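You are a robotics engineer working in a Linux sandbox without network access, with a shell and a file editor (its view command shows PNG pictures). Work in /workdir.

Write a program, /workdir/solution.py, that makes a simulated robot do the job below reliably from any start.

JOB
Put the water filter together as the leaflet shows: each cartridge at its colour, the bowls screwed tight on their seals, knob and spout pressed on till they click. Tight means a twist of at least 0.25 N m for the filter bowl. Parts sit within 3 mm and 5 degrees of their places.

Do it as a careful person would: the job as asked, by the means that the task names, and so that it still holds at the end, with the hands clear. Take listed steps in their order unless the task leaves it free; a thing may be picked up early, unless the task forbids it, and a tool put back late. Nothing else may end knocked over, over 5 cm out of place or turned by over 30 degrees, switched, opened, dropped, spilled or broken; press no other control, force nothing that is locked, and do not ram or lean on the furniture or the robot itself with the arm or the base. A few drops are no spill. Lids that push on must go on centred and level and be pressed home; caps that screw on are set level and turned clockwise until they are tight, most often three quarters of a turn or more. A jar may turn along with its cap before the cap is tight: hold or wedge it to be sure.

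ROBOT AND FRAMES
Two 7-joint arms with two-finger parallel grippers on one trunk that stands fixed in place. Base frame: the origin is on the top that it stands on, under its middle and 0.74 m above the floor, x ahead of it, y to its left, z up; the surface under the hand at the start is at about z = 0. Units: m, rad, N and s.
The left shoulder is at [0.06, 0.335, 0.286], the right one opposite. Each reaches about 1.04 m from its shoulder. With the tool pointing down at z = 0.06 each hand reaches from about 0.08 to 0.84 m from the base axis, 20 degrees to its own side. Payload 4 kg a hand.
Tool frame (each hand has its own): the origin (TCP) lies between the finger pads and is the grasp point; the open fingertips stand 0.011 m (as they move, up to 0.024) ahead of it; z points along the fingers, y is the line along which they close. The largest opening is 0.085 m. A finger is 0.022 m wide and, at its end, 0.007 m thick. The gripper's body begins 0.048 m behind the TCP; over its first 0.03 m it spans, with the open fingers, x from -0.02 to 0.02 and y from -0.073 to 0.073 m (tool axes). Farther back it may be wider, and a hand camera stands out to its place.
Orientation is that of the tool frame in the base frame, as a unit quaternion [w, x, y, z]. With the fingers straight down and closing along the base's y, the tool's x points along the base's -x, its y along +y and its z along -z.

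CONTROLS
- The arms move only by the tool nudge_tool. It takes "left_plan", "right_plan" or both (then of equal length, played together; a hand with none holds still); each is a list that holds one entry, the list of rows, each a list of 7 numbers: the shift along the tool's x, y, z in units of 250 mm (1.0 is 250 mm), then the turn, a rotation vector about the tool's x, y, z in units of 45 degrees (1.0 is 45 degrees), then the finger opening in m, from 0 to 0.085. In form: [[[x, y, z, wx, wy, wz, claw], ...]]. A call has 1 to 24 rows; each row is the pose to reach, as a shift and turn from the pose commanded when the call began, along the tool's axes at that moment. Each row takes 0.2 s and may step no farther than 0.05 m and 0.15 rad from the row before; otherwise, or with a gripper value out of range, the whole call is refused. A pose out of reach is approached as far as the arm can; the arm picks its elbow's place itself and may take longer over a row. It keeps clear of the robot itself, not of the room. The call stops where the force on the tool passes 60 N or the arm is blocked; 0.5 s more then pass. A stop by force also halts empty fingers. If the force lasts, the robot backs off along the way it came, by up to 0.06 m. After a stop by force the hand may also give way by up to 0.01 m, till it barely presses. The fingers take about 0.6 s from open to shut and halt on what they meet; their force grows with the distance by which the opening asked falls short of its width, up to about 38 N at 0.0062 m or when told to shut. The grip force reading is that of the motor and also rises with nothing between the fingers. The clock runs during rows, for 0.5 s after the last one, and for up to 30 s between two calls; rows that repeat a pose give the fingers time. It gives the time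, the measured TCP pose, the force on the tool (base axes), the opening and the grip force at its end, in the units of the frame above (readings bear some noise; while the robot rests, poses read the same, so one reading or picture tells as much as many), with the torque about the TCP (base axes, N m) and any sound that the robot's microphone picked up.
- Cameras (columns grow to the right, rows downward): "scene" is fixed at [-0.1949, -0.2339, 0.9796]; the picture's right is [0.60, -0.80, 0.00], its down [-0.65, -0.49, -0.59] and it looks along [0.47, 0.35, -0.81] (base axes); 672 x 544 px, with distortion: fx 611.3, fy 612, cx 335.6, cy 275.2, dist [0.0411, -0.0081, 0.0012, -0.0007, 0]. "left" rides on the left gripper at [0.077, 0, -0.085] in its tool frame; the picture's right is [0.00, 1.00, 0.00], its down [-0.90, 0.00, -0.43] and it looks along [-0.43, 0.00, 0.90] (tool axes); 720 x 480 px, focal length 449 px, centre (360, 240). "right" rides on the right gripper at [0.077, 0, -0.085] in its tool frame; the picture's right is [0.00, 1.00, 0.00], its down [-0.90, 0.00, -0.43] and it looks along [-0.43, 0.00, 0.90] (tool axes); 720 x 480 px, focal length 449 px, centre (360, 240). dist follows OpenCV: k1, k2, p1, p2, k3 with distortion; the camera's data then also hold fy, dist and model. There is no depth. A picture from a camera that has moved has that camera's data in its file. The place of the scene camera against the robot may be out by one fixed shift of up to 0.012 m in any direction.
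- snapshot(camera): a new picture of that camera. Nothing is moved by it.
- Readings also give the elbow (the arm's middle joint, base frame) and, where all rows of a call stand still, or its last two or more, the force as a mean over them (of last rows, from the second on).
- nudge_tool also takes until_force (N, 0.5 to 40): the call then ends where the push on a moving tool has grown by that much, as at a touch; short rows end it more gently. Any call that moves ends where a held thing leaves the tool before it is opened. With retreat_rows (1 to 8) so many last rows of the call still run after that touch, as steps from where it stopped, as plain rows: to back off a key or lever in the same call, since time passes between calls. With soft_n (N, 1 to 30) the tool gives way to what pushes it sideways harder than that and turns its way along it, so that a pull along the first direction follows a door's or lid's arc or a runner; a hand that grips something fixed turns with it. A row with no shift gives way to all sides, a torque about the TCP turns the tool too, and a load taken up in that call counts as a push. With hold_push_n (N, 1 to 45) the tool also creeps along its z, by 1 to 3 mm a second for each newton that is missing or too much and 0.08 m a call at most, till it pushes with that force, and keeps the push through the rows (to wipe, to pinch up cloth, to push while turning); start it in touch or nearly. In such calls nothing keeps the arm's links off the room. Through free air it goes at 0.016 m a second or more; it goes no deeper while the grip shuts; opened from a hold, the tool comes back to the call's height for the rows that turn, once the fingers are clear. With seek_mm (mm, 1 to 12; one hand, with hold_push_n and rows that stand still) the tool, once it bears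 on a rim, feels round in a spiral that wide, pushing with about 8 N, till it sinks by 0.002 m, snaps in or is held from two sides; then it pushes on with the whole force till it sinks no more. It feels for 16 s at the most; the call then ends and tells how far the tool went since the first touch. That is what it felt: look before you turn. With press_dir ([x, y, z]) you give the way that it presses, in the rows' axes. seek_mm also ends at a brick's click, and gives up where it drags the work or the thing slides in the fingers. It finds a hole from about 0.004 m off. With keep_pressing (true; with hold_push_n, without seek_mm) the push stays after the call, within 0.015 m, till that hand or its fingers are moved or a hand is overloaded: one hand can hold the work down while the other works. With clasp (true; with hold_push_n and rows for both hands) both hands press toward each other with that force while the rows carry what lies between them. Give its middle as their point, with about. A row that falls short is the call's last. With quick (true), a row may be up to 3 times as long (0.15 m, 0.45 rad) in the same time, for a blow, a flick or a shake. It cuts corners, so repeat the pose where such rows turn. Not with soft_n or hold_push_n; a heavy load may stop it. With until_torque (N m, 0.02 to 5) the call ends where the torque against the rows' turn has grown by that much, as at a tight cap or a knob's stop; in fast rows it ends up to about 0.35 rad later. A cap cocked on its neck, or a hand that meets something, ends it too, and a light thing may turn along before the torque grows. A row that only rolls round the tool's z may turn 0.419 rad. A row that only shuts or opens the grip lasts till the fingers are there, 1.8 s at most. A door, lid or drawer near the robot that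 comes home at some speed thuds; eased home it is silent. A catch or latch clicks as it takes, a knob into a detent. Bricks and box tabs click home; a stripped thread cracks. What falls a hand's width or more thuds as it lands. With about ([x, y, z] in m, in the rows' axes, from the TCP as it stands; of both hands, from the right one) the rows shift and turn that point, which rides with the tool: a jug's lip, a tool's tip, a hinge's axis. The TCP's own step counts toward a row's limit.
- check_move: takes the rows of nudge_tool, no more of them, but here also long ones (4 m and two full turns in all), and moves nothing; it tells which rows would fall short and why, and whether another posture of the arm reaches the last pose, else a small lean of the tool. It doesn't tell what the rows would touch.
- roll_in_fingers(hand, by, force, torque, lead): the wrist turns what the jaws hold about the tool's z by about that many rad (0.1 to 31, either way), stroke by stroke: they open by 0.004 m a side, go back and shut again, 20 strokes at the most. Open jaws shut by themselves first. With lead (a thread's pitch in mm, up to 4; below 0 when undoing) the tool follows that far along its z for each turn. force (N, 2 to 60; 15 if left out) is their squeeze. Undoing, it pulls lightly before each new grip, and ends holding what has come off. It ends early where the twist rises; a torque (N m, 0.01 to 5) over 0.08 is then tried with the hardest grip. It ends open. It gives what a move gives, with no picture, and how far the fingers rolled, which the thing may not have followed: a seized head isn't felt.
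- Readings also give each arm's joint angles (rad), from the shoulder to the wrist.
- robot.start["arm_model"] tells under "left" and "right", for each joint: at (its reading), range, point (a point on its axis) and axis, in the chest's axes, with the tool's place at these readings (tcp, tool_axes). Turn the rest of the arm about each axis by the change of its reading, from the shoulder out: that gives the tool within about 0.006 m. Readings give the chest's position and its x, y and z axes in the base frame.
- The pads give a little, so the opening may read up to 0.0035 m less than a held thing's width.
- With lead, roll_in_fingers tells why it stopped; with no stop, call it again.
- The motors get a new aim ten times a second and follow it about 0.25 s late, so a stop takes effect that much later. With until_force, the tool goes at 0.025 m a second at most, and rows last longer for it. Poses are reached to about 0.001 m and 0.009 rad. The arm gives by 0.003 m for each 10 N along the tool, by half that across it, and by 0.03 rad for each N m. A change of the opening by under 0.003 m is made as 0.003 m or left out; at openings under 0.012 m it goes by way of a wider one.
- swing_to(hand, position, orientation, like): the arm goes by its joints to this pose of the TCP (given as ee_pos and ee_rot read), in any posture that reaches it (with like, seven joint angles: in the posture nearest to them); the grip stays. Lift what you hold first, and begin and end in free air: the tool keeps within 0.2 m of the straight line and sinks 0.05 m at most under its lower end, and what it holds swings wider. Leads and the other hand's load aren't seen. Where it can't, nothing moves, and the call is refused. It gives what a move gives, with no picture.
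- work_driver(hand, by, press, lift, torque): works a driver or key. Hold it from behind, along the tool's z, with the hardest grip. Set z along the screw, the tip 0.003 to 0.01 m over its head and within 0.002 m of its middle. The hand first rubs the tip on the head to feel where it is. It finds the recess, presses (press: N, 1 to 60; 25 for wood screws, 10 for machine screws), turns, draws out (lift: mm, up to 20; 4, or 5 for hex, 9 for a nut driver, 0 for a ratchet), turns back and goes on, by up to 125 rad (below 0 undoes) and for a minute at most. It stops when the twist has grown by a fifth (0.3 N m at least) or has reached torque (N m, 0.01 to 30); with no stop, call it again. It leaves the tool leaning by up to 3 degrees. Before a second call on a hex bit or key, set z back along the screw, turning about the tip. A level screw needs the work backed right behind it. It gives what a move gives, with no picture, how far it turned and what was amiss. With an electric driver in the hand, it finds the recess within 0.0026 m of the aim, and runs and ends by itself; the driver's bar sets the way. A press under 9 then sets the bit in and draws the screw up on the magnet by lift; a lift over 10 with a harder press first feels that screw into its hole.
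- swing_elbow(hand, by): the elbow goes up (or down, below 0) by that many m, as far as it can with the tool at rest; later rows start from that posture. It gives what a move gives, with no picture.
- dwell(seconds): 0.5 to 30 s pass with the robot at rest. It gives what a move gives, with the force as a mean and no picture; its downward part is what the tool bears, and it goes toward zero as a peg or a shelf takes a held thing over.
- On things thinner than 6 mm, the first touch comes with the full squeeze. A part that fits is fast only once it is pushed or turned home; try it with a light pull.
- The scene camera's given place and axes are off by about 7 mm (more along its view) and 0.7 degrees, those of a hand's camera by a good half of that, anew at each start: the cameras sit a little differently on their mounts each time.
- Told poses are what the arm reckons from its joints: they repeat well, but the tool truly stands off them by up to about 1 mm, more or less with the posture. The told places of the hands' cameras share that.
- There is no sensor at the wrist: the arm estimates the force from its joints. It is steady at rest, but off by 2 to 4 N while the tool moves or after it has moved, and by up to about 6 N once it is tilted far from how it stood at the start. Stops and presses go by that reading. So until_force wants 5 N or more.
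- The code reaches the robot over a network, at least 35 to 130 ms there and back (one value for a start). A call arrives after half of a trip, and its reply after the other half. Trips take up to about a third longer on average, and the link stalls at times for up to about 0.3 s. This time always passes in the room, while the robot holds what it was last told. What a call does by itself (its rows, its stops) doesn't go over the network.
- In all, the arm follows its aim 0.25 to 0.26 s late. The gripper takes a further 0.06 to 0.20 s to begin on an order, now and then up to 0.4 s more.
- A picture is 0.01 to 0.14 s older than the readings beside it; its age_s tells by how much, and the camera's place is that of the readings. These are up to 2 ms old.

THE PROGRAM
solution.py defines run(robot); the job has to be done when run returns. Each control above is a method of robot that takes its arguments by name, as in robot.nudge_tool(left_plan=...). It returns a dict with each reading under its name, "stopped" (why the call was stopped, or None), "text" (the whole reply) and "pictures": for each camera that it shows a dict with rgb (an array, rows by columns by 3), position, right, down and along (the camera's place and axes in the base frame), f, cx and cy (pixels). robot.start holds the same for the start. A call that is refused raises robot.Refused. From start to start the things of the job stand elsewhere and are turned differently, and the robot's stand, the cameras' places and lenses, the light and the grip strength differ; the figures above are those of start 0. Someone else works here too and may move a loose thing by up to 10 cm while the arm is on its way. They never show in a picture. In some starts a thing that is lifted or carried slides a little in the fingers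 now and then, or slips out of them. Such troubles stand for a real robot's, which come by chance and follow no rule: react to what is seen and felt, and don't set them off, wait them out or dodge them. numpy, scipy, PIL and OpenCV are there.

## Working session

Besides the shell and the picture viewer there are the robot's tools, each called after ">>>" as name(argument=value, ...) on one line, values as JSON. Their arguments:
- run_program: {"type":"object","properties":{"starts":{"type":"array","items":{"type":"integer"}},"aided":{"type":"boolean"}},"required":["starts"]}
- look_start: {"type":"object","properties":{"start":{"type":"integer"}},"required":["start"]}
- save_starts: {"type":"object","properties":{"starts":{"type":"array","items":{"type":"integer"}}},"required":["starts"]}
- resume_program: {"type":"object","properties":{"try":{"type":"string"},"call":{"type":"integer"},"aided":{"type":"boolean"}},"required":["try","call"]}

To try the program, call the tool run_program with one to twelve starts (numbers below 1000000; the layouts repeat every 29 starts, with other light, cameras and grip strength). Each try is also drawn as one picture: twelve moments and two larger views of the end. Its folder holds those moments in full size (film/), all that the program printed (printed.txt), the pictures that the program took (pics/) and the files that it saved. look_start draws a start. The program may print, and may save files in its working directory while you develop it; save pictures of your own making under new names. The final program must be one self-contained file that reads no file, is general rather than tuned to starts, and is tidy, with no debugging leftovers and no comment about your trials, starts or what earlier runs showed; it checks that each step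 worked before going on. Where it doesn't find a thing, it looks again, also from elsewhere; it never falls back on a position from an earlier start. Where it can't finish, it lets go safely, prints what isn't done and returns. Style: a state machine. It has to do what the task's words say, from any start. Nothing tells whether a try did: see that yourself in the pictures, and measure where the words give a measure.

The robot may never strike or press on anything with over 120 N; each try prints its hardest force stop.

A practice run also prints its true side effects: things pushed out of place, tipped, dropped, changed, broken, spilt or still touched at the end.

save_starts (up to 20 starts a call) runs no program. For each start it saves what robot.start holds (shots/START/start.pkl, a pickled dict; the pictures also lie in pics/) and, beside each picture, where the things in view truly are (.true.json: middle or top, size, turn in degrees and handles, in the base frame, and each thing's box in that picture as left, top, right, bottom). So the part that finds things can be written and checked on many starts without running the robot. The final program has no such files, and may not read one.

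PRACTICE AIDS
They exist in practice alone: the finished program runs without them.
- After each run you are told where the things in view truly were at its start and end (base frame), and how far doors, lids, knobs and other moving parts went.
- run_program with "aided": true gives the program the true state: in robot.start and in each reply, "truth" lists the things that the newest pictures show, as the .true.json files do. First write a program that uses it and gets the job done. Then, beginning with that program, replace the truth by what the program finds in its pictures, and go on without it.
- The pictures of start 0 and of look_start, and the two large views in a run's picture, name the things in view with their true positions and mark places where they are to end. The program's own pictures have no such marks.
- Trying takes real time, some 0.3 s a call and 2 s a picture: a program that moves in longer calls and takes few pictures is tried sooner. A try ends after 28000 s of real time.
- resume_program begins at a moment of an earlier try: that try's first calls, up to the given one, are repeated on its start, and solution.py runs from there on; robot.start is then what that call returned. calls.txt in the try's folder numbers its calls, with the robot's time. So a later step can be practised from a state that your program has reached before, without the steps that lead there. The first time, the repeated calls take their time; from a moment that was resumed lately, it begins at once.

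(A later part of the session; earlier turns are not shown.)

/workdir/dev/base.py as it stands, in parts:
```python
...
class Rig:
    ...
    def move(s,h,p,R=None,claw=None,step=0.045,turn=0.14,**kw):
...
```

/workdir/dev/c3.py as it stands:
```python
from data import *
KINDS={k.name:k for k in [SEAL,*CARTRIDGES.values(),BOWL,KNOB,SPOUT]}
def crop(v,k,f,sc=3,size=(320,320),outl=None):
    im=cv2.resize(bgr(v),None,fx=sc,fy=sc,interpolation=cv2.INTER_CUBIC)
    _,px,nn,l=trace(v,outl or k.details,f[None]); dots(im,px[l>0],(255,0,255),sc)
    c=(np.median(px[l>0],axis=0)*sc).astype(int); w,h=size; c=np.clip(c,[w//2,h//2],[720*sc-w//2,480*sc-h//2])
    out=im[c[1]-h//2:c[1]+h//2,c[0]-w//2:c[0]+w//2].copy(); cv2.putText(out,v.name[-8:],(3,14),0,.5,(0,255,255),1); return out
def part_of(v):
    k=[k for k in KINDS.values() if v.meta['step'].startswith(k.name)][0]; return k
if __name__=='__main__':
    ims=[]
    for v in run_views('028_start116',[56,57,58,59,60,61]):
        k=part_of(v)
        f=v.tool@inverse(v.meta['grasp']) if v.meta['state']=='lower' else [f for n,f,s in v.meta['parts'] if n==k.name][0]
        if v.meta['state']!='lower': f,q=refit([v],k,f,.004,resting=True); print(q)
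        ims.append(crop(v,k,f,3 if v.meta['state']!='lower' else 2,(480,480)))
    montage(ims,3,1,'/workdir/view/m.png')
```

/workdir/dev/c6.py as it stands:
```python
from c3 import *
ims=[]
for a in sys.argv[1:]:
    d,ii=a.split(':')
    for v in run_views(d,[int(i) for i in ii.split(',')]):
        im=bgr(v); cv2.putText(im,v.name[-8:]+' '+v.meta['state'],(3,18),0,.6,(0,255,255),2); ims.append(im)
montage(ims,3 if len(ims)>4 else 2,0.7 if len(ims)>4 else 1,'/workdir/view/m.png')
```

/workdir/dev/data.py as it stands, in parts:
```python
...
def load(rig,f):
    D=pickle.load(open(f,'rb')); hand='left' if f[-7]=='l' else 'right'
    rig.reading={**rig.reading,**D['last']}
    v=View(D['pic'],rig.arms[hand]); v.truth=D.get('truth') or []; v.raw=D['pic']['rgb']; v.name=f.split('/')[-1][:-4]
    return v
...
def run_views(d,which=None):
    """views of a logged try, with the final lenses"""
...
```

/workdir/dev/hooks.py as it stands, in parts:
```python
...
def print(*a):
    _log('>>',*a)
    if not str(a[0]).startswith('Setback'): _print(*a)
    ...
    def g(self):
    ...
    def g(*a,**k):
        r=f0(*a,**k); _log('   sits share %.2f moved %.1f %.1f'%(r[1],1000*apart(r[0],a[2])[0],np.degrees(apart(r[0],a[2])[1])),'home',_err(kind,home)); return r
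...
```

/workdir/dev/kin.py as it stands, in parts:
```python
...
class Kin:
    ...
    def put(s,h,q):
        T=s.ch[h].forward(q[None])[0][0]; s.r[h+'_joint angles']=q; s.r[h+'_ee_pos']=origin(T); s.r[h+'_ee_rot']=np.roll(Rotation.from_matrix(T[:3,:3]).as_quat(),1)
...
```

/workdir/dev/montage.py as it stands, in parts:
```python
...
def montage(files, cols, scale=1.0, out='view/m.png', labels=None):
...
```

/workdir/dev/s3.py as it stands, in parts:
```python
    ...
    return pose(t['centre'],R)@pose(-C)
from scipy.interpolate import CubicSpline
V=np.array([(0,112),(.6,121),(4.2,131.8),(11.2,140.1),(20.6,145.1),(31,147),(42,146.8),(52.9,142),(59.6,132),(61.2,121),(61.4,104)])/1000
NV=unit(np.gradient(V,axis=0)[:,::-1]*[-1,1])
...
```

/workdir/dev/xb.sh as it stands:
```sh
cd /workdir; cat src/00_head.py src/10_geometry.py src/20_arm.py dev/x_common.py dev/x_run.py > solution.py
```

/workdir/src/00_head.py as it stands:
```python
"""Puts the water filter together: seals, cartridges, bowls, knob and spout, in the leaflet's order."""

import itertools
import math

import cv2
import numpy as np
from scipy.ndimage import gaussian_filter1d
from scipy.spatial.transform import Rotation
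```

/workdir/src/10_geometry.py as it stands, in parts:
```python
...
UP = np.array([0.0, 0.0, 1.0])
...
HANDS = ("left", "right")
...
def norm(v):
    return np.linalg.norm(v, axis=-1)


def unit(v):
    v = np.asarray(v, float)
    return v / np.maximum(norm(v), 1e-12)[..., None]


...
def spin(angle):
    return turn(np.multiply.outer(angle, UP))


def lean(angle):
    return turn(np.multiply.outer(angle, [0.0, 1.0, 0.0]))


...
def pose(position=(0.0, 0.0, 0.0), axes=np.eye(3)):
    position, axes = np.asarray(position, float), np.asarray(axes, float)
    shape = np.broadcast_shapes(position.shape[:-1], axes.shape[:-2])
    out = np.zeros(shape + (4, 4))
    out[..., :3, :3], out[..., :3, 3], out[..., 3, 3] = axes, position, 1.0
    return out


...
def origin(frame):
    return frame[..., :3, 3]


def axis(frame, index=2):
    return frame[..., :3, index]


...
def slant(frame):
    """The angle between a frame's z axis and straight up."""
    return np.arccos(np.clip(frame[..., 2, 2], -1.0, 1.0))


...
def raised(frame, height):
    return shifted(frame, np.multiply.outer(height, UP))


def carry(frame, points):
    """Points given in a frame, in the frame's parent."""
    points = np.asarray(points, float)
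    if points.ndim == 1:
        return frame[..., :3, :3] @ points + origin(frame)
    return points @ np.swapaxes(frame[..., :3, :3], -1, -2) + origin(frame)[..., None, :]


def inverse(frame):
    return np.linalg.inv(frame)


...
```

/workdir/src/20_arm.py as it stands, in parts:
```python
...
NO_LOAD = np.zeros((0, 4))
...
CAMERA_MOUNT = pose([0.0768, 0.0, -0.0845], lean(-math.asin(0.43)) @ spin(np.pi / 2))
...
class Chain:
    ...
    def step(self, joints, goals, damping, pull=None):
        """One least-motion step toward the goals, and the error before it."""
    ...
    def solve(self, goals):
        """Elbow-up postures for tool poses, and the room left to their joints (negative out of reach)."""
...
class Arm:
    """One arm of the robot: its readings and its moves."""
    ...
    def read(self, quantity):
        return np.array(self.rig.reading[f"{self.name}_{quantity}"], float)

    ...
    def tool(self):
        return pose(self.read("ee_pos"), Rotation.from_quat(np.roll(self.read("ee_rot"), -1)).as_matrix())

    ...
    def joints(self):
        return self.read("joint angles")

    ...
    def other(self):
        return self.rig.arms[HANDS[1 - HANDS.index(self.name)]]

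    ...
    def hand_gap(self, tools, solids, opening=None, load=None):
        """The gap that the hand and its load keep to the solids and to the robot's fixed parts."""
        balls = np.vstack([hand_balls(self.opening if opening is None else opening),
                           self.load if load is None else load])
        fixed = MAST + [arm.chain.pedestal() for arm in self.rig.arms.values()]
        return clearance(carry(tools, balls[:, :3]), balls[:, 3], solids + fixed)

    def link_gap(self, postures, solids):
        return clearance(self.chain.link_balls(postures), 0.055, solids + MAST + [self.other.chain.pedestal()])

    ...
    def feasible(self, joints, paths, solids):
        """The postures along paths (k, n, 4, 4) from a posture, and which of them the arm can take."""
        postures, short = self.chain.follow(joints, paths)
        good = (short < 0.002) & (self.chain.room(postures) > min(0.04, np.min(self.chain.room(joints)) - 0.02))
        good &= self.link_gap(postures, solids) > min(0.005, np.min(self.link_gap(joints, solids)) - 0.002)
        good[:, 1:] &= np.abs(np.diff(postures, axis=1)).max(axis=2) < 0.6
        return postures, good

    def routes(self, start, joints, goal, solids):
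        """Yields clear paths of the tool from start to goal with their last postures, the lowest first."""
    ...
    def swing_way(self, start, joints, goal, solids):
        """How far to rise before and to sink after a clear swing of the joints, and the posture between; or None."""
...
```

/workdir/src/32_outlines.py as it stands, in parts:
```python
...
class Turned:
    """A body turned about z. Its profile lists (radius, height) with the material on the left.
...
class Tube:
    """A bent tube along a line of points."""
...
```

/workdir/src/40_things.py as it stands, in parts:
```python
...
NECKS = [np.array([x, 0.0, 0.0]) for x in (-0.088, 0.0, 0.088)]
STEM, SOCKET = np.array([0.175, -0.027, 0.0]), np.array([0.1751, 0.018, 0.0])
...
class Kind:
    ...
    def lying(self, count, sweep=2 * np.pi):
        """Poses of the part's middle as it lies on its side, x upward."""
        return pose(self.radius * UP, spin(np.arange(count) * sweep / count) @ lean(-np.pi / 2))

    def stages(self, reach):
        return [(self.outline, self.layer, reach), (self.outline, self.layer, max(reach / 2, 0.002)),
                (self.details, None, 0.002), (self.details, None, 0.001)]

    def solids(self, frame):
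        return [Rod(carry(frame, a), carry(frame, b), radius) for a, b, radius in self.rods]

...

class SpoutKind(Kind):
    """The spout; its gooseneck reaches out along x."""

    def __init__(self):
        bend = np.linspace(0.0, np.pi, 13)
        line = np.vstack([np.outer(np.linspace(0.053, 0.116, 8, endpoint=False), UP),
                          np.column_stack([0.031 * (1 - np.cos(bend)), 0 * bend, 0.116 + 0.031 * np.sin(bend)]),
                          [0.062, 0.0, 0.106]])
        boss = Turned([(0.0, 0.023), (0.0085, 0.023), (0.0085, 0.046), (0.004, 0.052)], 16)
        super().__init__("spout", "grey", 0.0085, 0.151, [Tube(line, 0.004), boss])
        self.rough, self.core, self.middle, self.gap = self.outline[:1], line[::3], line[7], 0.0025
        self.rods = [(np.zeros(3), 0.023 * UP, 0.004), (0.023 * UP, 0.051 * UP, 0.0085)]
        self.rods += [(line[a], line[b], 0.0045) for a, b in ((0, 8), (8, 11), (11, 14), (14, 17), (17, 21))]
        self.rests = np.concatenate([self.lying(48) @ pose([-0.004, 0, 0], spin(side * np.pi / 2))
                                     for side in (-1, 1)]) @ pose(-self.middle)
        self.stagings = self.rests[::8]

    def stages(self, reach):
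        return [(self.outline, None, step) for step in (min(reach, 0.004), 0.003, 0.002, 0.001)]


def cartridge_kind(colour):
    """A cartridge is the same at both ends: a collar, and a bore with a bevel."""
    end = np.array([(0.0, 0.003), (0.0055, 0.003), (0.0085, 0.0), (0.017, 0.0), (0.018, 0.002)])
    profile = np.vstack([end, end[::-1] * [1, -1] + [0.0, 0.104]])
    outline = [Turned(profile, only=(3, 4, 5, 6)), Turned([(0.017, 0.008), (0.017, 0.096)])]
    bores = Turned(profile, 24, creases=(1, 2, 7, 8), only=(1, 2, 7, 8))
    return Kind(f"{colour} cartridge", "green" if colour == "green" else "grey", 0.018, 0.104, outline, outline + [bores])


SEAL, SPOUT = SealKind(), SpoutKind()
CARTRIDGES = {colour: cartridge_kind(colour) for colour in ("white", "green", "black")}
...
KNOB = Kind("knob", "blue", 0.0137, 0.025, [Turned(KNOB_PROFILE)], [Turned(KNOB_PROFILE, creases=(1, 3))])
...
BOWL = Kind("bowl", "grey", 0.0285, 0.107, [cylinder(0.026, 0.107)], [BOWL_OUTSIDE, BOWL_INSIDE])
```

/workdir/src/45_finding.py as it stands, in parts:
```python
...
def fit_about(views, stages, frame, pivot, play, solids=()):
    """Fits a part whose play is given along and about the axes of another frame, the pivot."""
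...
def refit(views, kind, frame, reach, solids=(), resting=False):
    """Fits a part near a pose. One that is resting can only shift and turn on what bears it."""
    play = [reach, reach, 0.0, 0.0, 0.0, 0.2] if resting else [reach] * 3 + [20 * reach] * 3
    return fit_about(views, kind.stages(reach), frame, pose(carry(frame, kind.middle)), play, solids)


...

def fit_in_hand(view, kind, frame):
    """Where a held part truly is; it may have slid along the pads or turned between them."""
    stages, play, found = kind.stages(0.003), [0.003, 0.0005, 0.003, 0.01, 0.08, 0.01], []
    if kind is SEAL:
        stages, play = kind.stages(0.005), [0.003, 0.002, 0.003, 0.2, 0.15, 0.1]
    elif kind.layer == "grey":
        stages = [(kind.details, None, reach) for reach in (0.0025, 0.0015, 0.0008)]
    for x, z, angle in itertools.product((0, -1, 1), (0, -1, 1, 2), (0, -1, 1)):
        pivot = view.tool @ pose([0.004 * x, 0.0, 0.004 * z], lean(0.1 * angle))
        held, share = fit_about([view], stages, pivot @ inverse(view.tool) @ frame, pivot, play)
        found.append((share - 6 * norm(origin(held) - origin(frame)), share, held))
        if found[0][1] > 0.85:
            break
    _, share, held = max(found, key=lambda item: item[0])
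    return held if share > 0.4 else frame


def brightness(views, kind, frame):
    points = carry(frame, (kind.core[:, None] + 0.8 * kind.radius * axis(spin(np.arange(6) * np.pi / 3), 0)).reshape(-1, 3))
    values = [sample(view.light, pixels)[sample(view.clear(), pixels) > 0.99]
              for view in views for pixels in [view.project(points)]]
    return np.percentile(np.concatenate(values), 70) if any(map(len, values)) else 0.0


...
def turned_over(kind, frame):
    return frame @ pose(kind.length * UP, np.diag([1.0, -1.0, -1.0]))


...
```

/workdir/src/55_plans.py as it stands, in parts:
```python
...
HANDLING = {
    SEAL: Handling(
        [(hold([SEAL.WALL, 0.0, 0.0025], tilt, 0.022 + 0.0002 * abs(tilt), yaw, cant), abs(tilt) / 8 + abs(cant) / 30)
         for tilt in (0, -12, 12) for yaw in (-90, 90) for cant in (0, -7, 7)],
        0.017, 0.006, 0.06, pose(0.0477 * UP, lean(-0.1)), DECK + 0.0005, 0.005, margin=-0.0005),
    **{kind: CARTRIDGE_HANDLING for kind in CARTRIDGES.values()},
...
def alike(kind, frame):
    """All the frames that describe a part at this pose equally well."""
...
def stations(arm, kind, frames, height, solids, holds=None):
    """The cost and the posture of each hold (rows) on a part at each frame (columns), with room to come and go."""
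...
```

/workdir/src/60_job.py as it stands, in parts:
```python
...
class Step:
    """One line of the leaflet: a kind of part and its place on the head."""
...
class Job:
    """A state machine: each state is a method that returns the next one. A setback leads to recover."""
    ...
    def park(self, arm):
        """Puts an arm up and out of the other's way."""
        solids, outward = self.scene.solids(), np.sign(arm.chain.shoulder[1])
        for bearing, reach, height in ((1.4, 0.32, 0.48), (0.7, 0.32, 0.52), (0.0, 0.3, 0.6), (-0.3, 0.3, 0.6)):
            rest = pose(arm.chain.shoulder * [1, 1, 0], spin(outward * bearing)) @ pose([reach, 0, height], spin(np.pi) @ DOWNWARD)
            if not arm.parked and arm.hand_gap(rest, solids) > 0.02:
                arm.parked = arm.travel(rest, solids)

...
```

View /workdir/view/m.png

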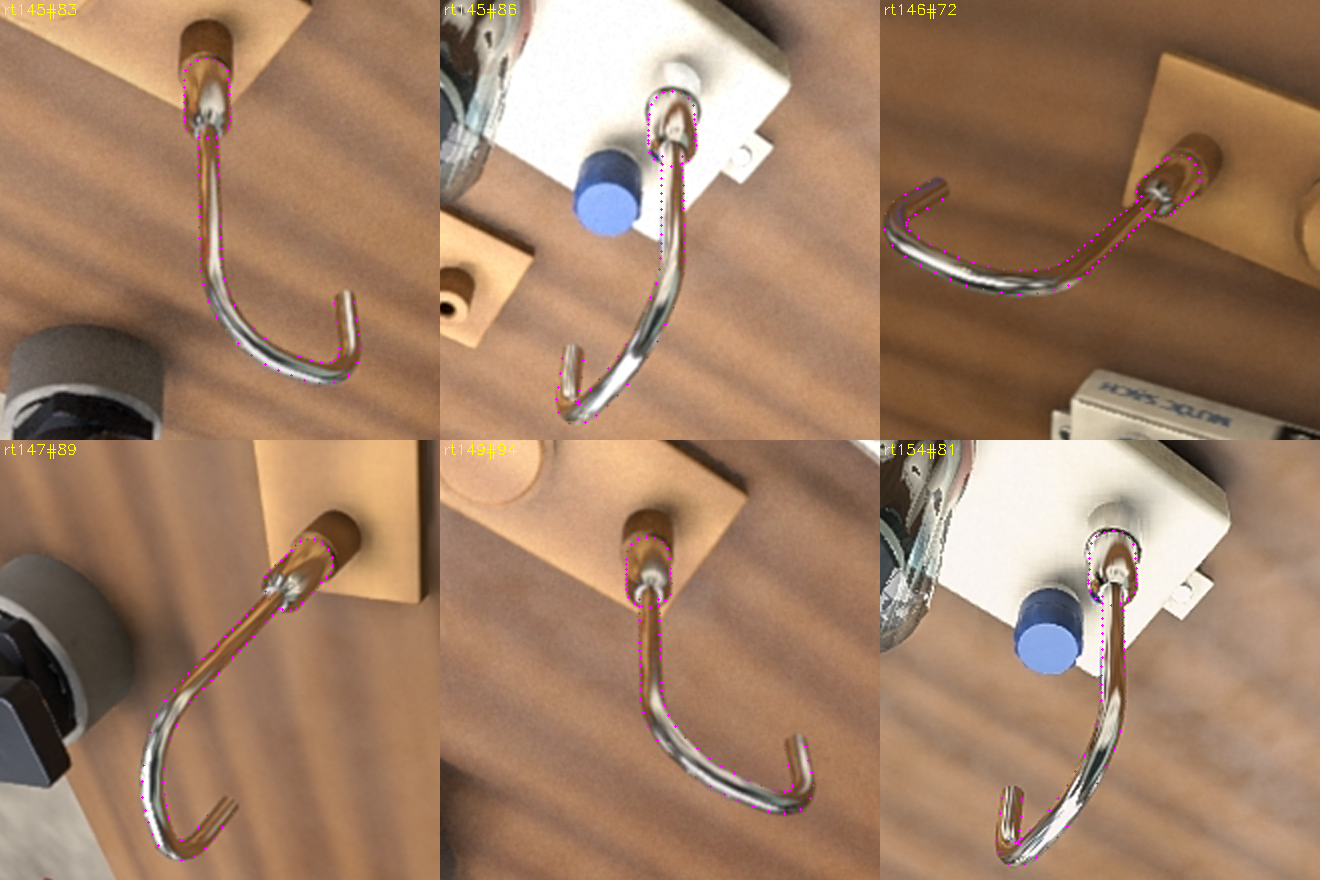

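```bash
cd /workdir && cat dev/kin.py dev/p1.py; python dev/c6.py 031_start152:28,29 031_start151:75,76 031_start148:8,12
```

```text
# kinematic stand-in for the robot: planning checks only
from data import *
import json
class Kin:
    class Refused(Exception): pass
    def __init__(s,i):
        s.start=pickle.load(open(f'/workdir/shots/{i}/start.pkl','rb')); s.r={k:v for k,v in s.start.items() if k!='pictures'}; s.r['stopped']=None; s.r['text']=''
        s.ch={h:Chain(s.start['arm_model'][h],pose(s.start['chest position'],np.array(s.start['chest axes']).T)) for h in HANDS}
        for h in HANDS: s.put(h,np.array(s.r[h+'_joint angles']))
        s.start=dict(s.r)
    def put(s,h,q):
        T=s.ch[h].forward(q[None])[0][0]; s.r[h+'_joint angles']=q; s.r[h+'_ee_pos']=origin(T); s.r[h+'_ee_rot']=np.roll(Rotation.from_matrix(T[:3,:3]).as_quat(),1)
    def go(s,k,move):
        h='left' if 'left_plan' in k else 'right'; rows=np.array(k[h+'_plan'][0]); q=s.r[h+'_joint angles']; T=s.ch[h].forward(q[None])[0][0]
        P=T@pose(rows[:,:3]*.25,turn(rows[:,3:6]*np.pi/4)); Q,short=s.ch[h].follow(q,P[None]); bad=short.max()>.003 or (np.minimum(Q-s.ch[h].low,s.ch[h].high-Q).min()<0)
        if move:
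            d,a=apart(np.concatenate([T[None],P[:-1]]),P)
            if len(rows)>24 or d.max()>.0501 or a.max()>.1501: raise s.Refused('rows %d %.3f %.3f'%(len(rows),d.max(),a.max()))
            s.put(h,Q[0,-1]); s.r[h+'_grip_width']=max(rows[-1,6],s.width if rows[-1,6]<s.width else 0); s.r['clock']+=.2*len(rows)+.6
        return {**s.r,'text':('out of reach' if move else 'fall short') if bad else ''}
    width=0
    def nudge_tool(s,**k):
        r=s.go(k,True)
        if 'hold_push_n' in k: r['heard']='snap'
        return r
    def check_move(s,**k): return {'text':s.go(k,False)['text']}
    def roll_in_fingers(s,**k): return {**s.r,'stopped':'twist'}
    def swing_to(s,hand,position,orientation,like):
        q=np.array(like)[None]; G=pose(position,Rotation.from_quat(np.roll(orientation,-1)).as_matrix())[None]
        for _ in range(4): q,_e=s.ch[hand].step(q,G,.004)
        s.r['clock']+=.6+2.9*np.abs(q[0]-s.r[hand+'_joint angles']).max(); s.put(hand,q[0]); s.swings+=1; return dict(s.r)
    swings=0
from kin import *
import cProfile,pstats
M=pickle.load(open('/workdir/runs/026_start117/meta.pkl','rb')); x=M[-1]
k=Kin(117%29); j=Job(k)
j.scene.head=x['heads']['left']; j.scene.leaflet=x['leaflet']
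class FV:
    def __init__(s,arm): s.arm=arm; s.camera=arm.tool@CAMERA_MOUNT
Arm.snapshot=lambda s:FV(s)
for h in HANDS: k.put(h,np.array(M[2]['last'][h+'_joint angles']))
j.rig.reading=dict(k.r)
_t=Arm.travel
def tr(s,g,sol):
    t=time.time(); r=_t(s,g,sol); print('  travel',s.name,r,round(time.time()-t,2),origin(g).round(2),axis(g).round(2),s.joints.round(2)); return r
Arm.travel=tr
def f():
  for arm in sorted(j.arms,key=lambda arm:abs(arm.tool[1,3])):
    views=[]
    for xx,tilt in ((0.04, 0.1), (0.13, 0.35), (-0.04, 0.35), (0.1, 0.35), (0.0, 0.35)):
        t=time.time(); views.append(j.look([arm],carry(j.scene.head,[xx,0,.05]),.29,tilt,views,variety=3.)); print(arm.name,round(time.time()-t,2))
cProfile.run('f()','/tmp/prof'); pstats.Stats('/tmp/prof').sort_stats('cumtime').print_stats(18)
```

View /workdir/view/m.png

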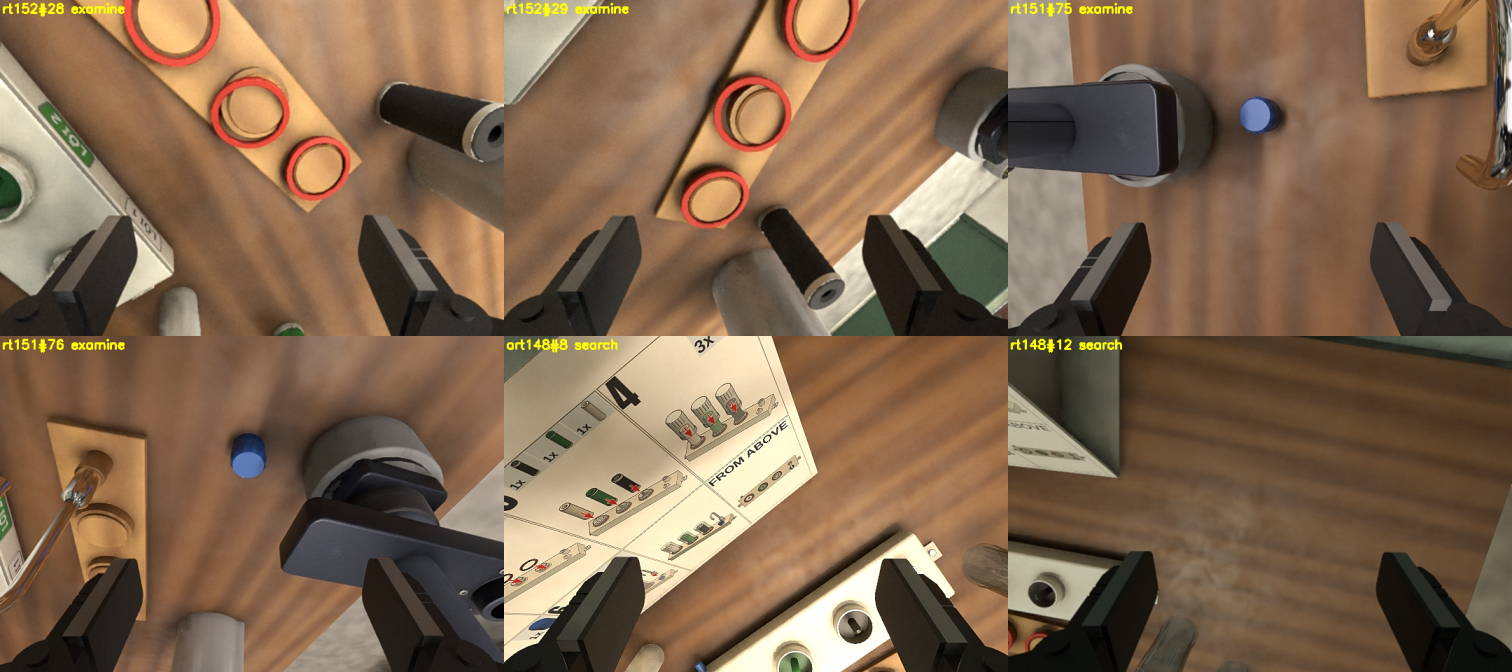

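```bash
cd /workdir && cat > dev/ld.py <<'E'
from kin import *
KINDS={k.name:k for k in [SEAL,*CARTRIDGES.values(),BOWL,KNOB,SPOUT]}
class FV:
    def __init__(s,arm): s.arm=arm; s.camera=arm.tool@CAMERA_MOUNT
def job_at(d,i):
    d=glob.glob('/workdir/runs/'+d+'*')[0]; M=pickle.load(open(d+'/meta.pkl','rb')); x=M[i]
    k=Kin(int(d.split('start')[-1])%29); j=Job(k); S=j.scene
    for h in HANDS: k.put(h,np.array(x['last'][h+'_joint angles']))
    j.rig.reading=dict(k.r)
    j.heads={j.rig.arms[h]:H for h,H in x['heads'].items()}; S.head=x['heads']['left']; S.leaflet=x['leaflet']; S.board=x['board']
    for p,(n,f,s) in zip(S.parts,x['parts']): p.frame,p.seated=f,s
    j.rig.arms[x['hand']].other.parked=True
    if x['step']:
        kind=[q for q in KINDS.values() if x['step'].startswith(q.name)][0]
        place=STEM if kind is KNOB else SOCKET if kind is SPOUT else NECKS[['white','green','black'].index(x['step'].split()[-2])]
        j.step=Step(x['step'],kind,place); cam=np.array(x['pic']['position']); al=np.array(x['pic']['along'])
        j.step.part=min([p for p in S.parts if p.kind is kind and p.frame is not None and not p.seated],key=lambda p:-unit(p.middle-cam)@al,default=None)
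    j.x=x; return j
E
for n in 152 155 153; do echo == $n; grep -v swing runs/031_start$n/log.txt | cut -c1-150 | awk -v n=$n '(n==152&&$1>190&&$1<228)||(n==155&&$1>105&&$1<132)||(n==153&&$1>676)'; done; python - <<'E'
import sys; sys.path.insert(0,'/workdir/dev')
from ld import *
j=job_at('031_start152',29); f=j.step.part.frame; print(origin(f),np.degrees(slant(f)),carry(inverse(j.scene.board),origin(f)))
sol=j.scene.solids(j.step.part); H=HANDLING[SEAL]; src=alike(SEAL,f)
for arm in j.arms:
    tools=src@H.holds[:,None]; g=arm.hand_gap(tools,sol,H.opening,NO_LOAD); print(arm.name,'gap',g.max(),(g>H.margin).sum(),np.isfinite(stations(arm,SEAL,src,.05,sol)[0]).sum())
E
```

```text
== 152
 196.0    refit 1 share 0.84 moved 2.2 err [-0.9, 0.1, -0.5] tilt 0/0
 202.0    feel short 0.9 z 37.6
 209.0 examine [seal at the white neck] #26
 226.8    refit 2 share 0.86 moved 0.3 err [1.7, -1.2, -2.5] tilt 17/18
 226.8    err [1.7, -1.2, -2.5] tilt 17/18
 226.8 plan  #28
 226.8 >> Setback in plan: no hand can bring the seal to its place.
 226.8 recover  #28
== 155
 116.0    left head [343.7, 239.6, -0.6] -89.95 lens [-1.1, -3.1, -5.6] [-0.3, 0.3, -1.0]
 116.0    right head [346.0, 239.8, -0.0] -90.08 lens [0.2, 1.2, -4.8] [-10.1, -2.9, -1.7]
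 116.0 examine [seal at the white neck] #15
 121.2    refit 2 share 0.88 moved 0.3 err [-1.8, -0.6, -1.1] tilt 1/0
 121.2    err [-1.8, -0.6, -1.1] tilt 1/0
 121.2 loosen  #17
 131.0 >> Setback in loosen: the right hand has no clear way.
 131.0 recover  #17
 131.0 examine [seal at the white neck] #17
== 153
 676.9    refit 2 share 0.66 moved 3.3 err [1.0, 0.8, -0.7] tilt 88/90 yawerr -1
 676.9    refit 2 share 0.81 moved 0.8 err [0.8, 1.1, 0.5] tilt 90/90 yawerr -0
 676.9    WRONG END
 676.9    err [0.8, 1.1, 0.5] tilt 90/90 yawerr -0
 676.9 plan  #64
 676.9    left hold [0.0, 0.0, 85.0] tilt 75 STAGING [314.0, 401.0, 0.0] cpu 0.8
 676.9 pick  #64
 676.9 >> Setback in pick: the left hand has no clear way.
 676.9 recover  #64
 680.4 examine [bowl at the green neck] #64
 685.0    refit 2 share 0.60 moved 6.4 err [2.8, 2.1, 0.5] tilt 97/90 yawerr 0
 685.0    err [2.8, 2.1, 0.5] tilt 97/90 yawerr 0
 685.0 plan  #66
 685.0    left hold [0.0, 0.0, 30.0] tilt -130 STAGING [341.0, 447.0, 29.0] cpu 0.6
 685.0 pick  #66
 689.1    refit 1 share 0.33 moved 1.1 err [1.5, 2.3, 0.5] tilt 97/90 yawerr -1
 694.9    feel short 0.8 z 31.0
 697.3    width 0.0573 33.3
 697.3 bring  #67
 703.1 lower  #67
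 703.1    hand: expected err [0.1, 2.1, 0.0] tilt 90/83 yawerr 0 fitted err [-0.3, 3.0, -2.8] tilt 90/83 yawerr 0
 708.3    feel short 14.7 z 34.8
 711.2 finish  #68
 717.3 >> Not done: bowl at the green neck, bowl at the black neck, knob, spout.
[0.23109778 0.18842275 0.01708827] 16.51055342309802 [-0.0031816   0.00751853  0.01708827]
left gap -0.0008623947211442214 0 0
right gap -0.0008623947211442214 0 0
```

```bash
cd /workdir && cut -c1-140 runs/031_start151/log.txt | awk '($1>895&&$1<945)||($1>1190&&$1<1219)'; grep -n -B3 -A3 "blocked" runs/031_start151/calls.txt | cut -c1-260 | head -20; echo; cut -c1-150 runs/031_start149/log.txt | grep -v swing | awk '($1>440&&$1<500)'
```

```text
 896.0    refit 2 share 0.59 moved 7.5 err [0.7, -2.4, -4.1] tilt 89/90 yawerr -178
 896.0    refit 2 share 0.54 moved 1.6 err [1.0, -1.9, 0.5] tilt 90/90 yawerr -180
 896.0    WRONG END
 896.0    err [1.0, -1.9, 0.5] tilt 90/90 yawerr 0
 896.0 plan  #69
 896.0    right hold [0.0, 0.0, 72.0] tilt -50 on head cpu 0.7
 896.0 pick  #69
 905.4    swing 
 912.5    swing 
 913.7    refit 1 share 0.58 moved 3.9 err [1.3, -5.8, 0.5] tilt 90/90 yawerr 0
 917.7    feel short 0.7 z 28.7
 920.2    width 0.0568 41.2
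 920.2 bring  #70
 925.2 >> Setback in bring: the right hand fell short by 0.016 m and 0.02 rad.
 925.2 recover  #70
 927.2   !!  stopped in row 2 (left hand): the arm was blocked (hand on the other arm); the commanded pose is now the measured one 
 934.2    feel short 0.6 z 64.6
 938.2 search  #70
 942.4    lost []
 942.4 examine [bowl at the black neck] #71
1216.1    refit 2 share 0.44 moved 4.2 err [-2.4, -0.1, -2.3] tilt 86/0
1216.1    refit 2 share 0.39 moved 1.6 err [-1.1, -1.6, 0.7] tilt 90/0
1216.1 >> Setback in examine: the two pictures of the knob don't agree.
1216.1 recover  #77
1218.1 examine [knob] #77
1218.1 >> Setback in examine: no camera can be brought to see the place.
1218.1 recover  #77

 441.6 examine [green cartridge at the green neck] #52
 446.9    refit 2 share 0.77 moved 0.6 err [-0.7, -0.5, 0.5] tilt 0/0
 446.9    refit 2 share 0.82 moved 0.1 err [-0.7, -0.3, 0.0] tilt 0/0
 446.9    err [-0.7, -0.3, 0.0] tilt 0/0
 446.9 plan  #54
 446.9    left hold [0.0, 0.0, 85.0] tilt -30 on head cpu 0.6
 446.9 pick  #54
 451.2    refit 1 share 0.48 moved 4.7 err [-5.4, 0.2, 0.0] tilt 0/0
 456.2    feel short 0.5 z 84.7
 458.8    width 0.0356 58.1
 458.8 bring  #55
 462.2 lower  #55
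 462.2    hand: expected err [-4.1, -4.6, 0.1] tilt 0/1 fitted err [3.2, 3.8, 12.0] tilt 2/1
 465.9    feel short 25.2 z 119.3
 467.8    hand: expected err [2.0, 0.8, 11.7] tilt 0/6 fitted err [3.3, 2.7, 12.7] tilt 3/6
 472.4    feel short 29.7 z 123.7
 474.8    hand: expected err [2.6, 1.3, 11.7] tilt 0/6 fitted err [3.0, 2.7, 12.2] tilt 4/6
 479.7    feel short 25.7 z 120.0
 480.7 >> Setback in lower: the green cartridge does not go down into its place.
 480.7 recover  #58
 485.7    feel short 23.2 z 86.0
 489.9 search  #58
 492.2    lost []
 492.2 examine [green cartridge at the green neck] #59
 496.1    refit 2 share 0.86 moved 3.1 err [-0.2, -1.8, -0.3] tilt 2/0
 496.1    refit 2 share 0.88 moved 1.8 err [-0.7, -0.1, 0.0] tilt 0/0
 496.1    err [-0.7, -0.1, 0.0] tilt 0/0
 496.1 plan  #61
 496.1    left hold [0.0, 0.0, 90.0] tilt -0 on head cpu 0.6
 496.1 pick  #61
```

```bash
cd /workdir && awk '{t=$0} /9[0-3][0-9]\.[0-9]/' runs/031_start151/calls.txt | cut -c1-170 | tail -32 | head -26; python - <<'E'
import pickle,numpy as np
M=pickle.load(open('/workdir/runs/031_start151/meta.pkl','rb'))
for i in (68,69,70):
    x=M[i]['last']; print(i,x['clock'],x['left_ee_pos'],x['left_ee_rot'],x['left_elbow'],x['right_ee_pos'])
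E
```

```text
430 905.4 s swing_to
431 912.5 s swing_to
432 913.7 s nudge_tool
433 913.7 s snapshot
434 914.5 s nudge_tool
435 917.7 s nudge_tool
436 918.8 s nudge_tool
437 920.2 s nudge_tool
438 920.6 s check_move
439 925.2 s nudge_tool
440 925.9 s nudge_tool
441 926.0 s check_move
442 927.2 s nudge_tool
443 928.1 s check_move
444 931.3 s nudge_tool
445 934.2 s nudge_tool
446 935.4 s nudge_tool
447 936.7 s nudge_tool
448 936.7 s check_move
449 938.2 s nudge_tool
450 939.8 s check_move
68 896.0 [0.3307, 0.0874, 0.1521] [0.414, -0.516, 0.679, 0.318] [0.151, -0.0008, 0.529] [0.5102, -0.4079, 0.1654]
69 913.7 [0.3307, 0.0874, 0.1521] [0.414, -0.516, 0.679, 0.318] [0.151, -0.0008, 0.529] [0.4909, -0.2077, 0.0738]
70 942.4 [0.3462, 0.062, 0.1505] [0.401, -0.501, 0.716, 0.275] [0.144, 0.0048, 0.5399] [0.3645, -0.2397, 0.2998]
```

```bash
cd /workdir && cat > dev/d1.py <<'E'
from ld import *
def diag(j,arm,goal,sol):
    sol=sol+arm.other.chain.solids(arm.other.joints); q=arm.joints
    print(' from',origin(arm.tool).round(3),axis(arm.tool).round(2),'q',q.round(2),'room %.2f gap %.3f link %.3f'%(arm.chain.room(q),arm.hand_gap(arm.tool,sol),arm.link_gap(q,sol)))
    g,room=arm.chain.solve(goal[None]); print(' to',origin(goal).round(3),axis(goal).round(2),'q',g[0].round(2),'room %.2f gap %.3f link %.3f'%(room[0],arm.hand_gap(goal,sol),arm.link_gap(g[0],sol)))
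    rises=np.array([0,.02,.04,.07,.1,.14,.18,.23]); cols=raised(np.stack([arm.tool,goal])[:,None],rises); P,good=arm.feasible(np.stack([q,g[0]]),cols,sol)
    print(' col gaps',(arm.hand_gap(cols,sol)*1000).round().tolist(),good.astype(int).tolist())
    print(' routes',len(list(arm.routes(arm.tool,q,goal,sol))),'swing',arm.swing_way(arm.tool,q,goal,sol) is not None)
_t=Arm.travel
def tr(s,g,sol):
    t=time.time(); r=_t(s,g,sol); print('travel',s.name,r,round(time.time()-t,2))
    if not r and tr.n<1: tr.n+=1; diag(j,s,g,sol)
    return r
Arm.travel=tr; Arm.snapshot=lambda s:FV(s)
def attempt(f):
    tr.n=0
    try: print(f())
    except Setback as e: print('SETBACK',e)
    except AttributeError as e: print('got there')
if __name__=='__main__':
    j=job_at('031_start151',68); a=j.arms[0]; a.parked=False; a.opening=.072; attempt(lambda:j.park(a))
    j=job_at('031_start155',16); attempt(j.loosen)
    j=job_at('031_start153',61); j.step.part.frame=turned_over(BOWL,j.step.part.frame) if 0 else j.step.part.frame; attempt(j.plan); print(j.move.arm.name,origin(j.move.target)); attempt(j.pick)
    j=job_at('031_start151',76); print([a.joints.round(2) for a in j.arms],[origin(a.tool).round(2) for a in j.arms])
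E
python dev/d1.py
```

```text
travel left False 0.28
 from [0.331 0.088 0.152] [ 0.23  0.86 -0.45] q [ 1.32  0.95  0.21  1.49 -2.68 -1.62 -2.62] room 0.38 gap 0.011 link 0.060
 to [0.114 0.645 0.48 ] [ 0.  0. -1.] q [-1.4   0.04  0.    1.26 -0.    1.84  0.  ] room 0.20 gap 0.060 link 0.060
 col gaps [[11.0, 28.0, 42.0, 60.0, 60.0, 60.0, 60.0, 60.0], [60.0, 60.0, 60.0, 60.0, 60.0, 60.0, 60.0, 60.0]] [[1, 1, 1, 1, 1, 1, 1, 0], [1, 1, 1, 0, 0, 0, 0, 0]]
 routes 0 swing False
travel left False 0.28
travel left False 0.29
travel left False 0.34
None
travel left True 0.06
travel right False 0.17
 from [ 0.116 -0.646  0.481] [-0. -0. -1.] q [-0.21  0.04  1.28  1.29 -0.04  1.84  0.08] room 0.20 gap 0.060 link 0.060
 to [0.212 0.326 0.098] [ 0.  0. -1.] q [ 1.34  1.07  0.    0.75 -0.    1.32 -0.23] room 0.30 gap 0.036 link 0.044
 col gaps [[60.0, 60.0, 60.0, 60.0, 60.0, 60.0, 60.0, 60.0], [36.0, 36.0, 36.0, 36.0, 36.0, 35.0, 34.0, 33.0]] [[1, 1, 1, 0, 0, 0, 0, 0], [1, 1, 1, 1, 1, 1, 0, 0]]
 routes 0 swing False
SETBACK the right hand has no clear way
<bound method Job.pick of <lib.Job object at 0x7f16f336bd90>>
left [3.13927533e-01 4.01085599e-01 9.22199855e-05]
travel left False 0.26
 from [ 0.224 -0.15   0.205] [ 0.18 -0.39 -0.9 ] q [1.3  0.32 0.04 1.94 0.12 0.45 1.69] room 0.59 gap 0.060 link 0.060
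 to [ 0.23  -0.252  0.086] [ 0.21  0.15 -0.97] q [1.4  0.99 0.   1.01 0.25 1.27 1.02] room 0.43 gap 0.004 link 0.002
 col gaps [[60.0, 60.0, 60.0, 60.0, 60.0, 60.0, 60.0, 60.0], [4.0, 4.0, 4.0, 4.0, 4.0, 3.0, 3.0, 3.0]] [[1, 1, 1, 1, 1, 1, 1, 1], [1, 1, 1, 1, 1, 1, 1, 1]]
 routes 0 swing False
SETBACK the left hand has no clear way
[array([ 0.68,  1.17, -1.61,  1.68, -2.25, -1.69,  2.02]), array([-1.16,  0.04,  0.26,  1.27, -0.01,  1.84,  0.02])] [array([ 0.11, -0.03,  0.16]), array([ 0.11, -0.65,  0.48])]
```

```bash
cd /workdir && python - <<'E'
p='src/40_things.py'; s=open(p).read()
a=s.index('class SpoutKind'); b=s.index('def cartridge_kind')
s=s[:a]+'''class SpoutKind(Kind):
    """The spout; its gooseneck reaches out along x. The tube mirrors the table but for a bright streak."""

    def __init__(self):
        bend = np.array([(0, 52), (0, 67), (0, 82), (0, 97), (0, 112), (0.4, 121), (4, 132), (11.2, 140), (20.6, 145),
                         (31, 146.6), (42, 146.3), (52.9, 142), (59.6, 132), (60.5, 121), (60.5, 105)]) / 1000
        line = np.insert(CubicSpline(np.arange(len(bend)), bend)(np.linspace(0, len(bend) - 1, 43)), 1, 0.0, axis=1)
        boss = Turned([(0.0, 0.0205), (0.0087, 0.0205), (0.0087, 0.045), (0.0037, 0.0505)], 24)
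        stem = Turned([(0.004, 0.001), (0.004, 0.02)], 8)
        streak = Tube(np.vstack([0.003 * UP, 0.027 * UP, line[::3]]), 0.002)
        super().__init__("spout", "grey", 0.0085, 0.151, [streak], [Tube(line, 0.0037), boss])
        self.rough, self.whole, self.core, self.middle, self.gap = [streak], self.details + [stem], line[::6], line[8], 0.002
        self.rods = [(np.zeros(3), 0.0205 * UP, 0.004), (0.0205 * UP, 0.05 * UP, 0.0085)]
        self.rods += [(line[a], line[b], 0.0045) for a, b in itertools.pairwise((0, 15, 21, 27, 33, 37, 42))]
        self.rests = np.concatenate([self.lying(48) @ pose([-0.0025, 0, 0], lean(-0.05) @ spin(side * np.pi / 2))
                                     for side in (-1, 1)]) @ pose(-self.middle)
        self.stagings = self.rests[::8]


'''+s[b:]
s=s.replace('''        return [(self.outline, self.layer, reach), (self.outline, self.layer, max(reach / 2, 0.002)),
                (self.details, None, 0.002), (self.details, None, 0.001)]
''','''        """How to fit the part from that far off: by its colour where it has one, else by all its edges at once."""
        coarse = (self.details, None) if self.layer == "grey" else (self.outline, self.layer)
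        return [(*coarse, reach), (*coarse, max(reach / 2.5, 0.002)), (self.details, None, 0.0015), (self.details, None, 0.001)]
''')
open(p,'w').write(s)
p='src/00_head.py'; s=open(p).read(); s=s.replace("from scipy.ndimage","from scipy.interpolate import CubicSpline\nfrom scipy.ndimage"); open(p,'w').write(s)
E
python --version; cat > dev/e1.py <<'E'
# errors of the fits at pick and in the hand
from c3 import *
RUNS=['031_start%d'%n for n in range(145,157)]+['030_start116','030_start119','030_start117','030_start118','030_start121','030_start122']
def err(v,k,f):
    c=carry(f,[.0285,0,.0755] if k is SPOUT else k.middle); tt=[t for t in v.truth if k.name in t['name']]
    if not tt: return None
    t=min(tt,key=lambda t:norm(c-t['centre'])); T=t['tilt']; a=np.degrees(slant(f))
    return np.append((c-t['centre'])*1000,min(abs(a-T),abs(180-a-T)))
def stats(name,R):
    R=np.array(R); d=norm(R[:,:3]); print('%-22s n %d  |d| med %.1f p90 %.1f max %.1f  tilt med %.1f max %.1f'%(name,len(R),np.median(d),np.percentile(d,90),d.max(),np.median(R[:,3]),R[:,3].max()))
if __name__=='__main__':
  want=sys.argv[1]; S={}
  for d in RUNS:
    last=-9
    for v in run_views(d,lambda x:x['step'] and want in x['step'] and x['state'] in sys.argv[2:]):
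        k=part_of(v); st=v.meta['state']; first=v.index!=last+1 or st!=lst; last=v.index; lst=st
        if st=='lower':
            if not first: continue
            f0=v.tool@inverse(v.meta['grasp']); f=fit_in_hand(v,k,f0); q=0
        else:
            f0=min([f for n,f,s in v.meta['parts'] if n==k.name and f is not None and not s],key=lambda f:norm(carry(f,k.middle)-origin(v.tool)))
            f,q=refit([v],k,f0,.004,resting=True)
        e0,e=err(v,k,f0),err(v,k,f)
        if e is None or norm(e0[:3])>30: continue
        S.setdefault(st+' before',[]).append(e0); S.setdefault(st+' after',[]).append(e)
        if norm(e[:3])>2.6 or e[3]>3 or st=='pick' and q<.5: print(v.name[4:],k.name[:5],st,'%.2f'%q,e0.round(1),e.round(1))
  for n,R in S.items(): stats(n,R)
E
python - <<'E'
p='/workdir/src/45_finding.py'; s=open(p).read()
a=s.index('def fit_in_hand'); b=s.index('def brightness')
s=s[:a]+'''def fit_in_hand(view, kind, frame):
    """Where a held part truly is; it may have slid along the pads or turned between them."""
    play = [0.003, 0.002, 0.003, 0.2, 0.15, 0.1] if kind is SEAL else [0.003, 0.0004, 0.003, 0.008, 0.06, 0.008]
    best, merit = frame, 0.35
    for slide, reach, doubt in ((0.0, 0.0015, 0.0), (0.0, 0.007, 0.05), (0.008, 0.007, 0.1), (0.016, 0.007, 0.1)):
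        held, share = fit_about([view], kind.stages(reach), raised(frame, -slide), raised(view.tool, -slide), play)
        if share - doubt > merit:
            best, merit = held, share - doubt
    return best


'''+s[b:]
open(p,'w').write(s)
E
python dev/e1.py cartridge pick lower; python dev/e1.py bowl pick lower
```

```text
Python 3.13.15
start145#47 white pick 0.44 [0.6 0.3 0.  0. ] [0.8 0.5 0.  0. ]
start145#48 white lower 0.00 [ 1.1  0.5 -0.7  0.1] [-1.1 -2.4  1.6  2.2]
start145#53 green lower 0.00 [ 1.  -0.8 -1.   0.3] [-1.3 -1.3  3.9  4.3]
start145#58 black lower 0.00 [-1.8  1.2 -0.4  0.4] [ 2.4 -1.2  2.   3.3]
start146#47 green lower 0.00 [ 0.5 -0.4 -0.4  0.2] [-2.6 -2.1  6.   4.6]
start149#51 green pick 0.48 [-0.7 -0.4  0.   0. ] [-5.6 -0.1  0.   0. ]
start149#54 green pick 0.44 [-0.7 -0.3  0.   0. ] [-5.7  0.4  0.   0. ]
start149#55 green lower 0.00 [-4.1 -4.6  0.1  0.7] [-0.6 -1.3  0.1  3.9]
start151#47 white lower 0.00 [ 2.  -1.1  0.2  0.3] [ 3.2 -3.   0.5  1.4]
start151#52 green lower 0.00 [ 0.7 -0.3  2.9  0.3] [-3.7  0.4  7.   3.8]
start151#56 black pick 0.46 [0.2 0.8 0.  0. ] [1.8 1.4 0.  0. ]
start151#57 black lower 0.00 [2.  0.5 0.2 0.2] [3.5 2.5 2.3 1. ]
start153#51 black pick 0.32 [-0.3  0.5  0.   0. ] [-0.4  0.7  0.   0. ]
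start154#44 white lower 0.00 [0.5 0.5 0.2 0.4] [2.  4.1 1.2 1.2]
start154#54 black lower 0.00 [-0.1  0.2 -0.5  0.5] [1.5 3.2 3.6 0.1]
start156#49 white lower 0.00 [-0.3  0.2 -0.9  0.1] [ 2.5 -2.3  1.7  2.1]
start156#54 green lower 0.00 [-0.5 -0.8 -0.2  0.2] [-3.6 -1.4 -3.8  0.6]
start116#18 white lower 0.00 [ 0.1 -0.2  0.7  0.6] [-1.6  2.5  1.4  0.2]
start116#23 green lower 0.00 [-0.5  0.4 -0.1  0.8] [-2.2  1.3 -1.4  0.4]
start116#28 black lower 0.00 [-0.  -0.2 -0.9  0.7] [ 1.9 -1.4  3.2  0.4]
pick before            n 32  |d| med 0.8 p90 1.8 max 2.3  tilt med 0.0 max 0.6
pick after             n 32  |d| med 1.2 p90 2.3 max 5.7  tilt med 0.0 max 0.6
lower before           n 29  |d| med 1.0 p90 2.2 max 6.2  tilt med 0.3 max 1.0
lower after            n 29  |d| med 2.5 p90 5.1 max 7.9  tilt med 0.6 max 4.6
start145#67 bowl lower 0.00 [3.  4.  0.7 0. ] [1.9 1.8 1.  0.8]
start145#75 bowl lower 0.00 [-1.2  0.8 -5.   0.3] [-2.3  0.7  1.   0.6]
start146#65 bowl lower 0.00 [-0.2 -0.5 -1.2  0.9] [ 0.9  1.4 -2.6  0.1]
start147#71 bowl pick 0.66 [ 1.  -0.9 -4.8  0.2] [ 0.  -1.4 -4.8  0.2]
start147#72 bowl lower 0.00 [-0.9 -1.8 -5.3  0.1] [-1.3 -1.1 -4.7  2. ]
start151#65 bowl pick 0.55 [-0.4 -8.6  0.5  0. ] [-0.9 -7.   0.5  0. ]
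start151#66 bowl lower 0.00 [ 0.3 -0.  -8.3  0.6] [ 2.   6.2 -4.6  3.2]
start153#66 bowl pick 0.38 [2.8 2.1 0.5 6.5] [5.4 4.2 0.5 6.5]
start153#67 bowl lower 0.00 [0.1 2.1 0.  6.8] [-0.2  2.1 -4.9  3.9]
start116#42 bowl lower 0.00 [1.9 4.7 0.4 0. ] [ 0.4  3.1 -0.2  3.3]
start119#22 bowl lower 0.00 [-0.4  0.5  0.6  0.3] [-2.4  0.3  1.2  4.9]
start119#26 bowl lower 0.00 [-0.5 -0.8  0.9  0.9] [0.4 0.6 5.1 0.2]
pick before            n 34  |d| med 1.7 p90 3.4 max 8.7  tilt med 0.0 max 6.5
pick after             n 34  |d| med 1.4 p90 2.5 max 7.1  tilt med 0.0 max 6.5
lower before           n 32  |d| med 1.4 p90 5.1 max 8.4  tilt med 0.3 max 6.8
lower after            n 32  |d| med 1.7 p90 4.8 max 8.0  tilt med 0.7 max 4.9
```

```bash
cd /workdir && cat > dev/c9.py <<'E'
from e1 import *
ims=[]
for a in sys.argv[1:]:
    d,ii=a.split(':')
    for v in run_views(d,[int(i) for i in ii.split(',')]):
        k=part_of(v)
        f=v.tool@inverse(v.meta['grasp']) if v.meta['state']=='lower' else min([f for n,f,s in v.meta['parts'] if n==k.name and f is not None and not s],key=lambda f:norm(carry(f,k.middle)-origin(v.tool)))
        ims.append(crop(v,k,f,2 if v.meta['state']!='lower' else 1.5 and 2,(500,620)))
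montage(ims,3,1 if len(ims)<4 else .85,'/workdir/view/m.png')
E
python dev/c9.py 031_start145:47,48,53 031_start149:54 031_start146:47 031_start154:54
```

```text
(no output)
```

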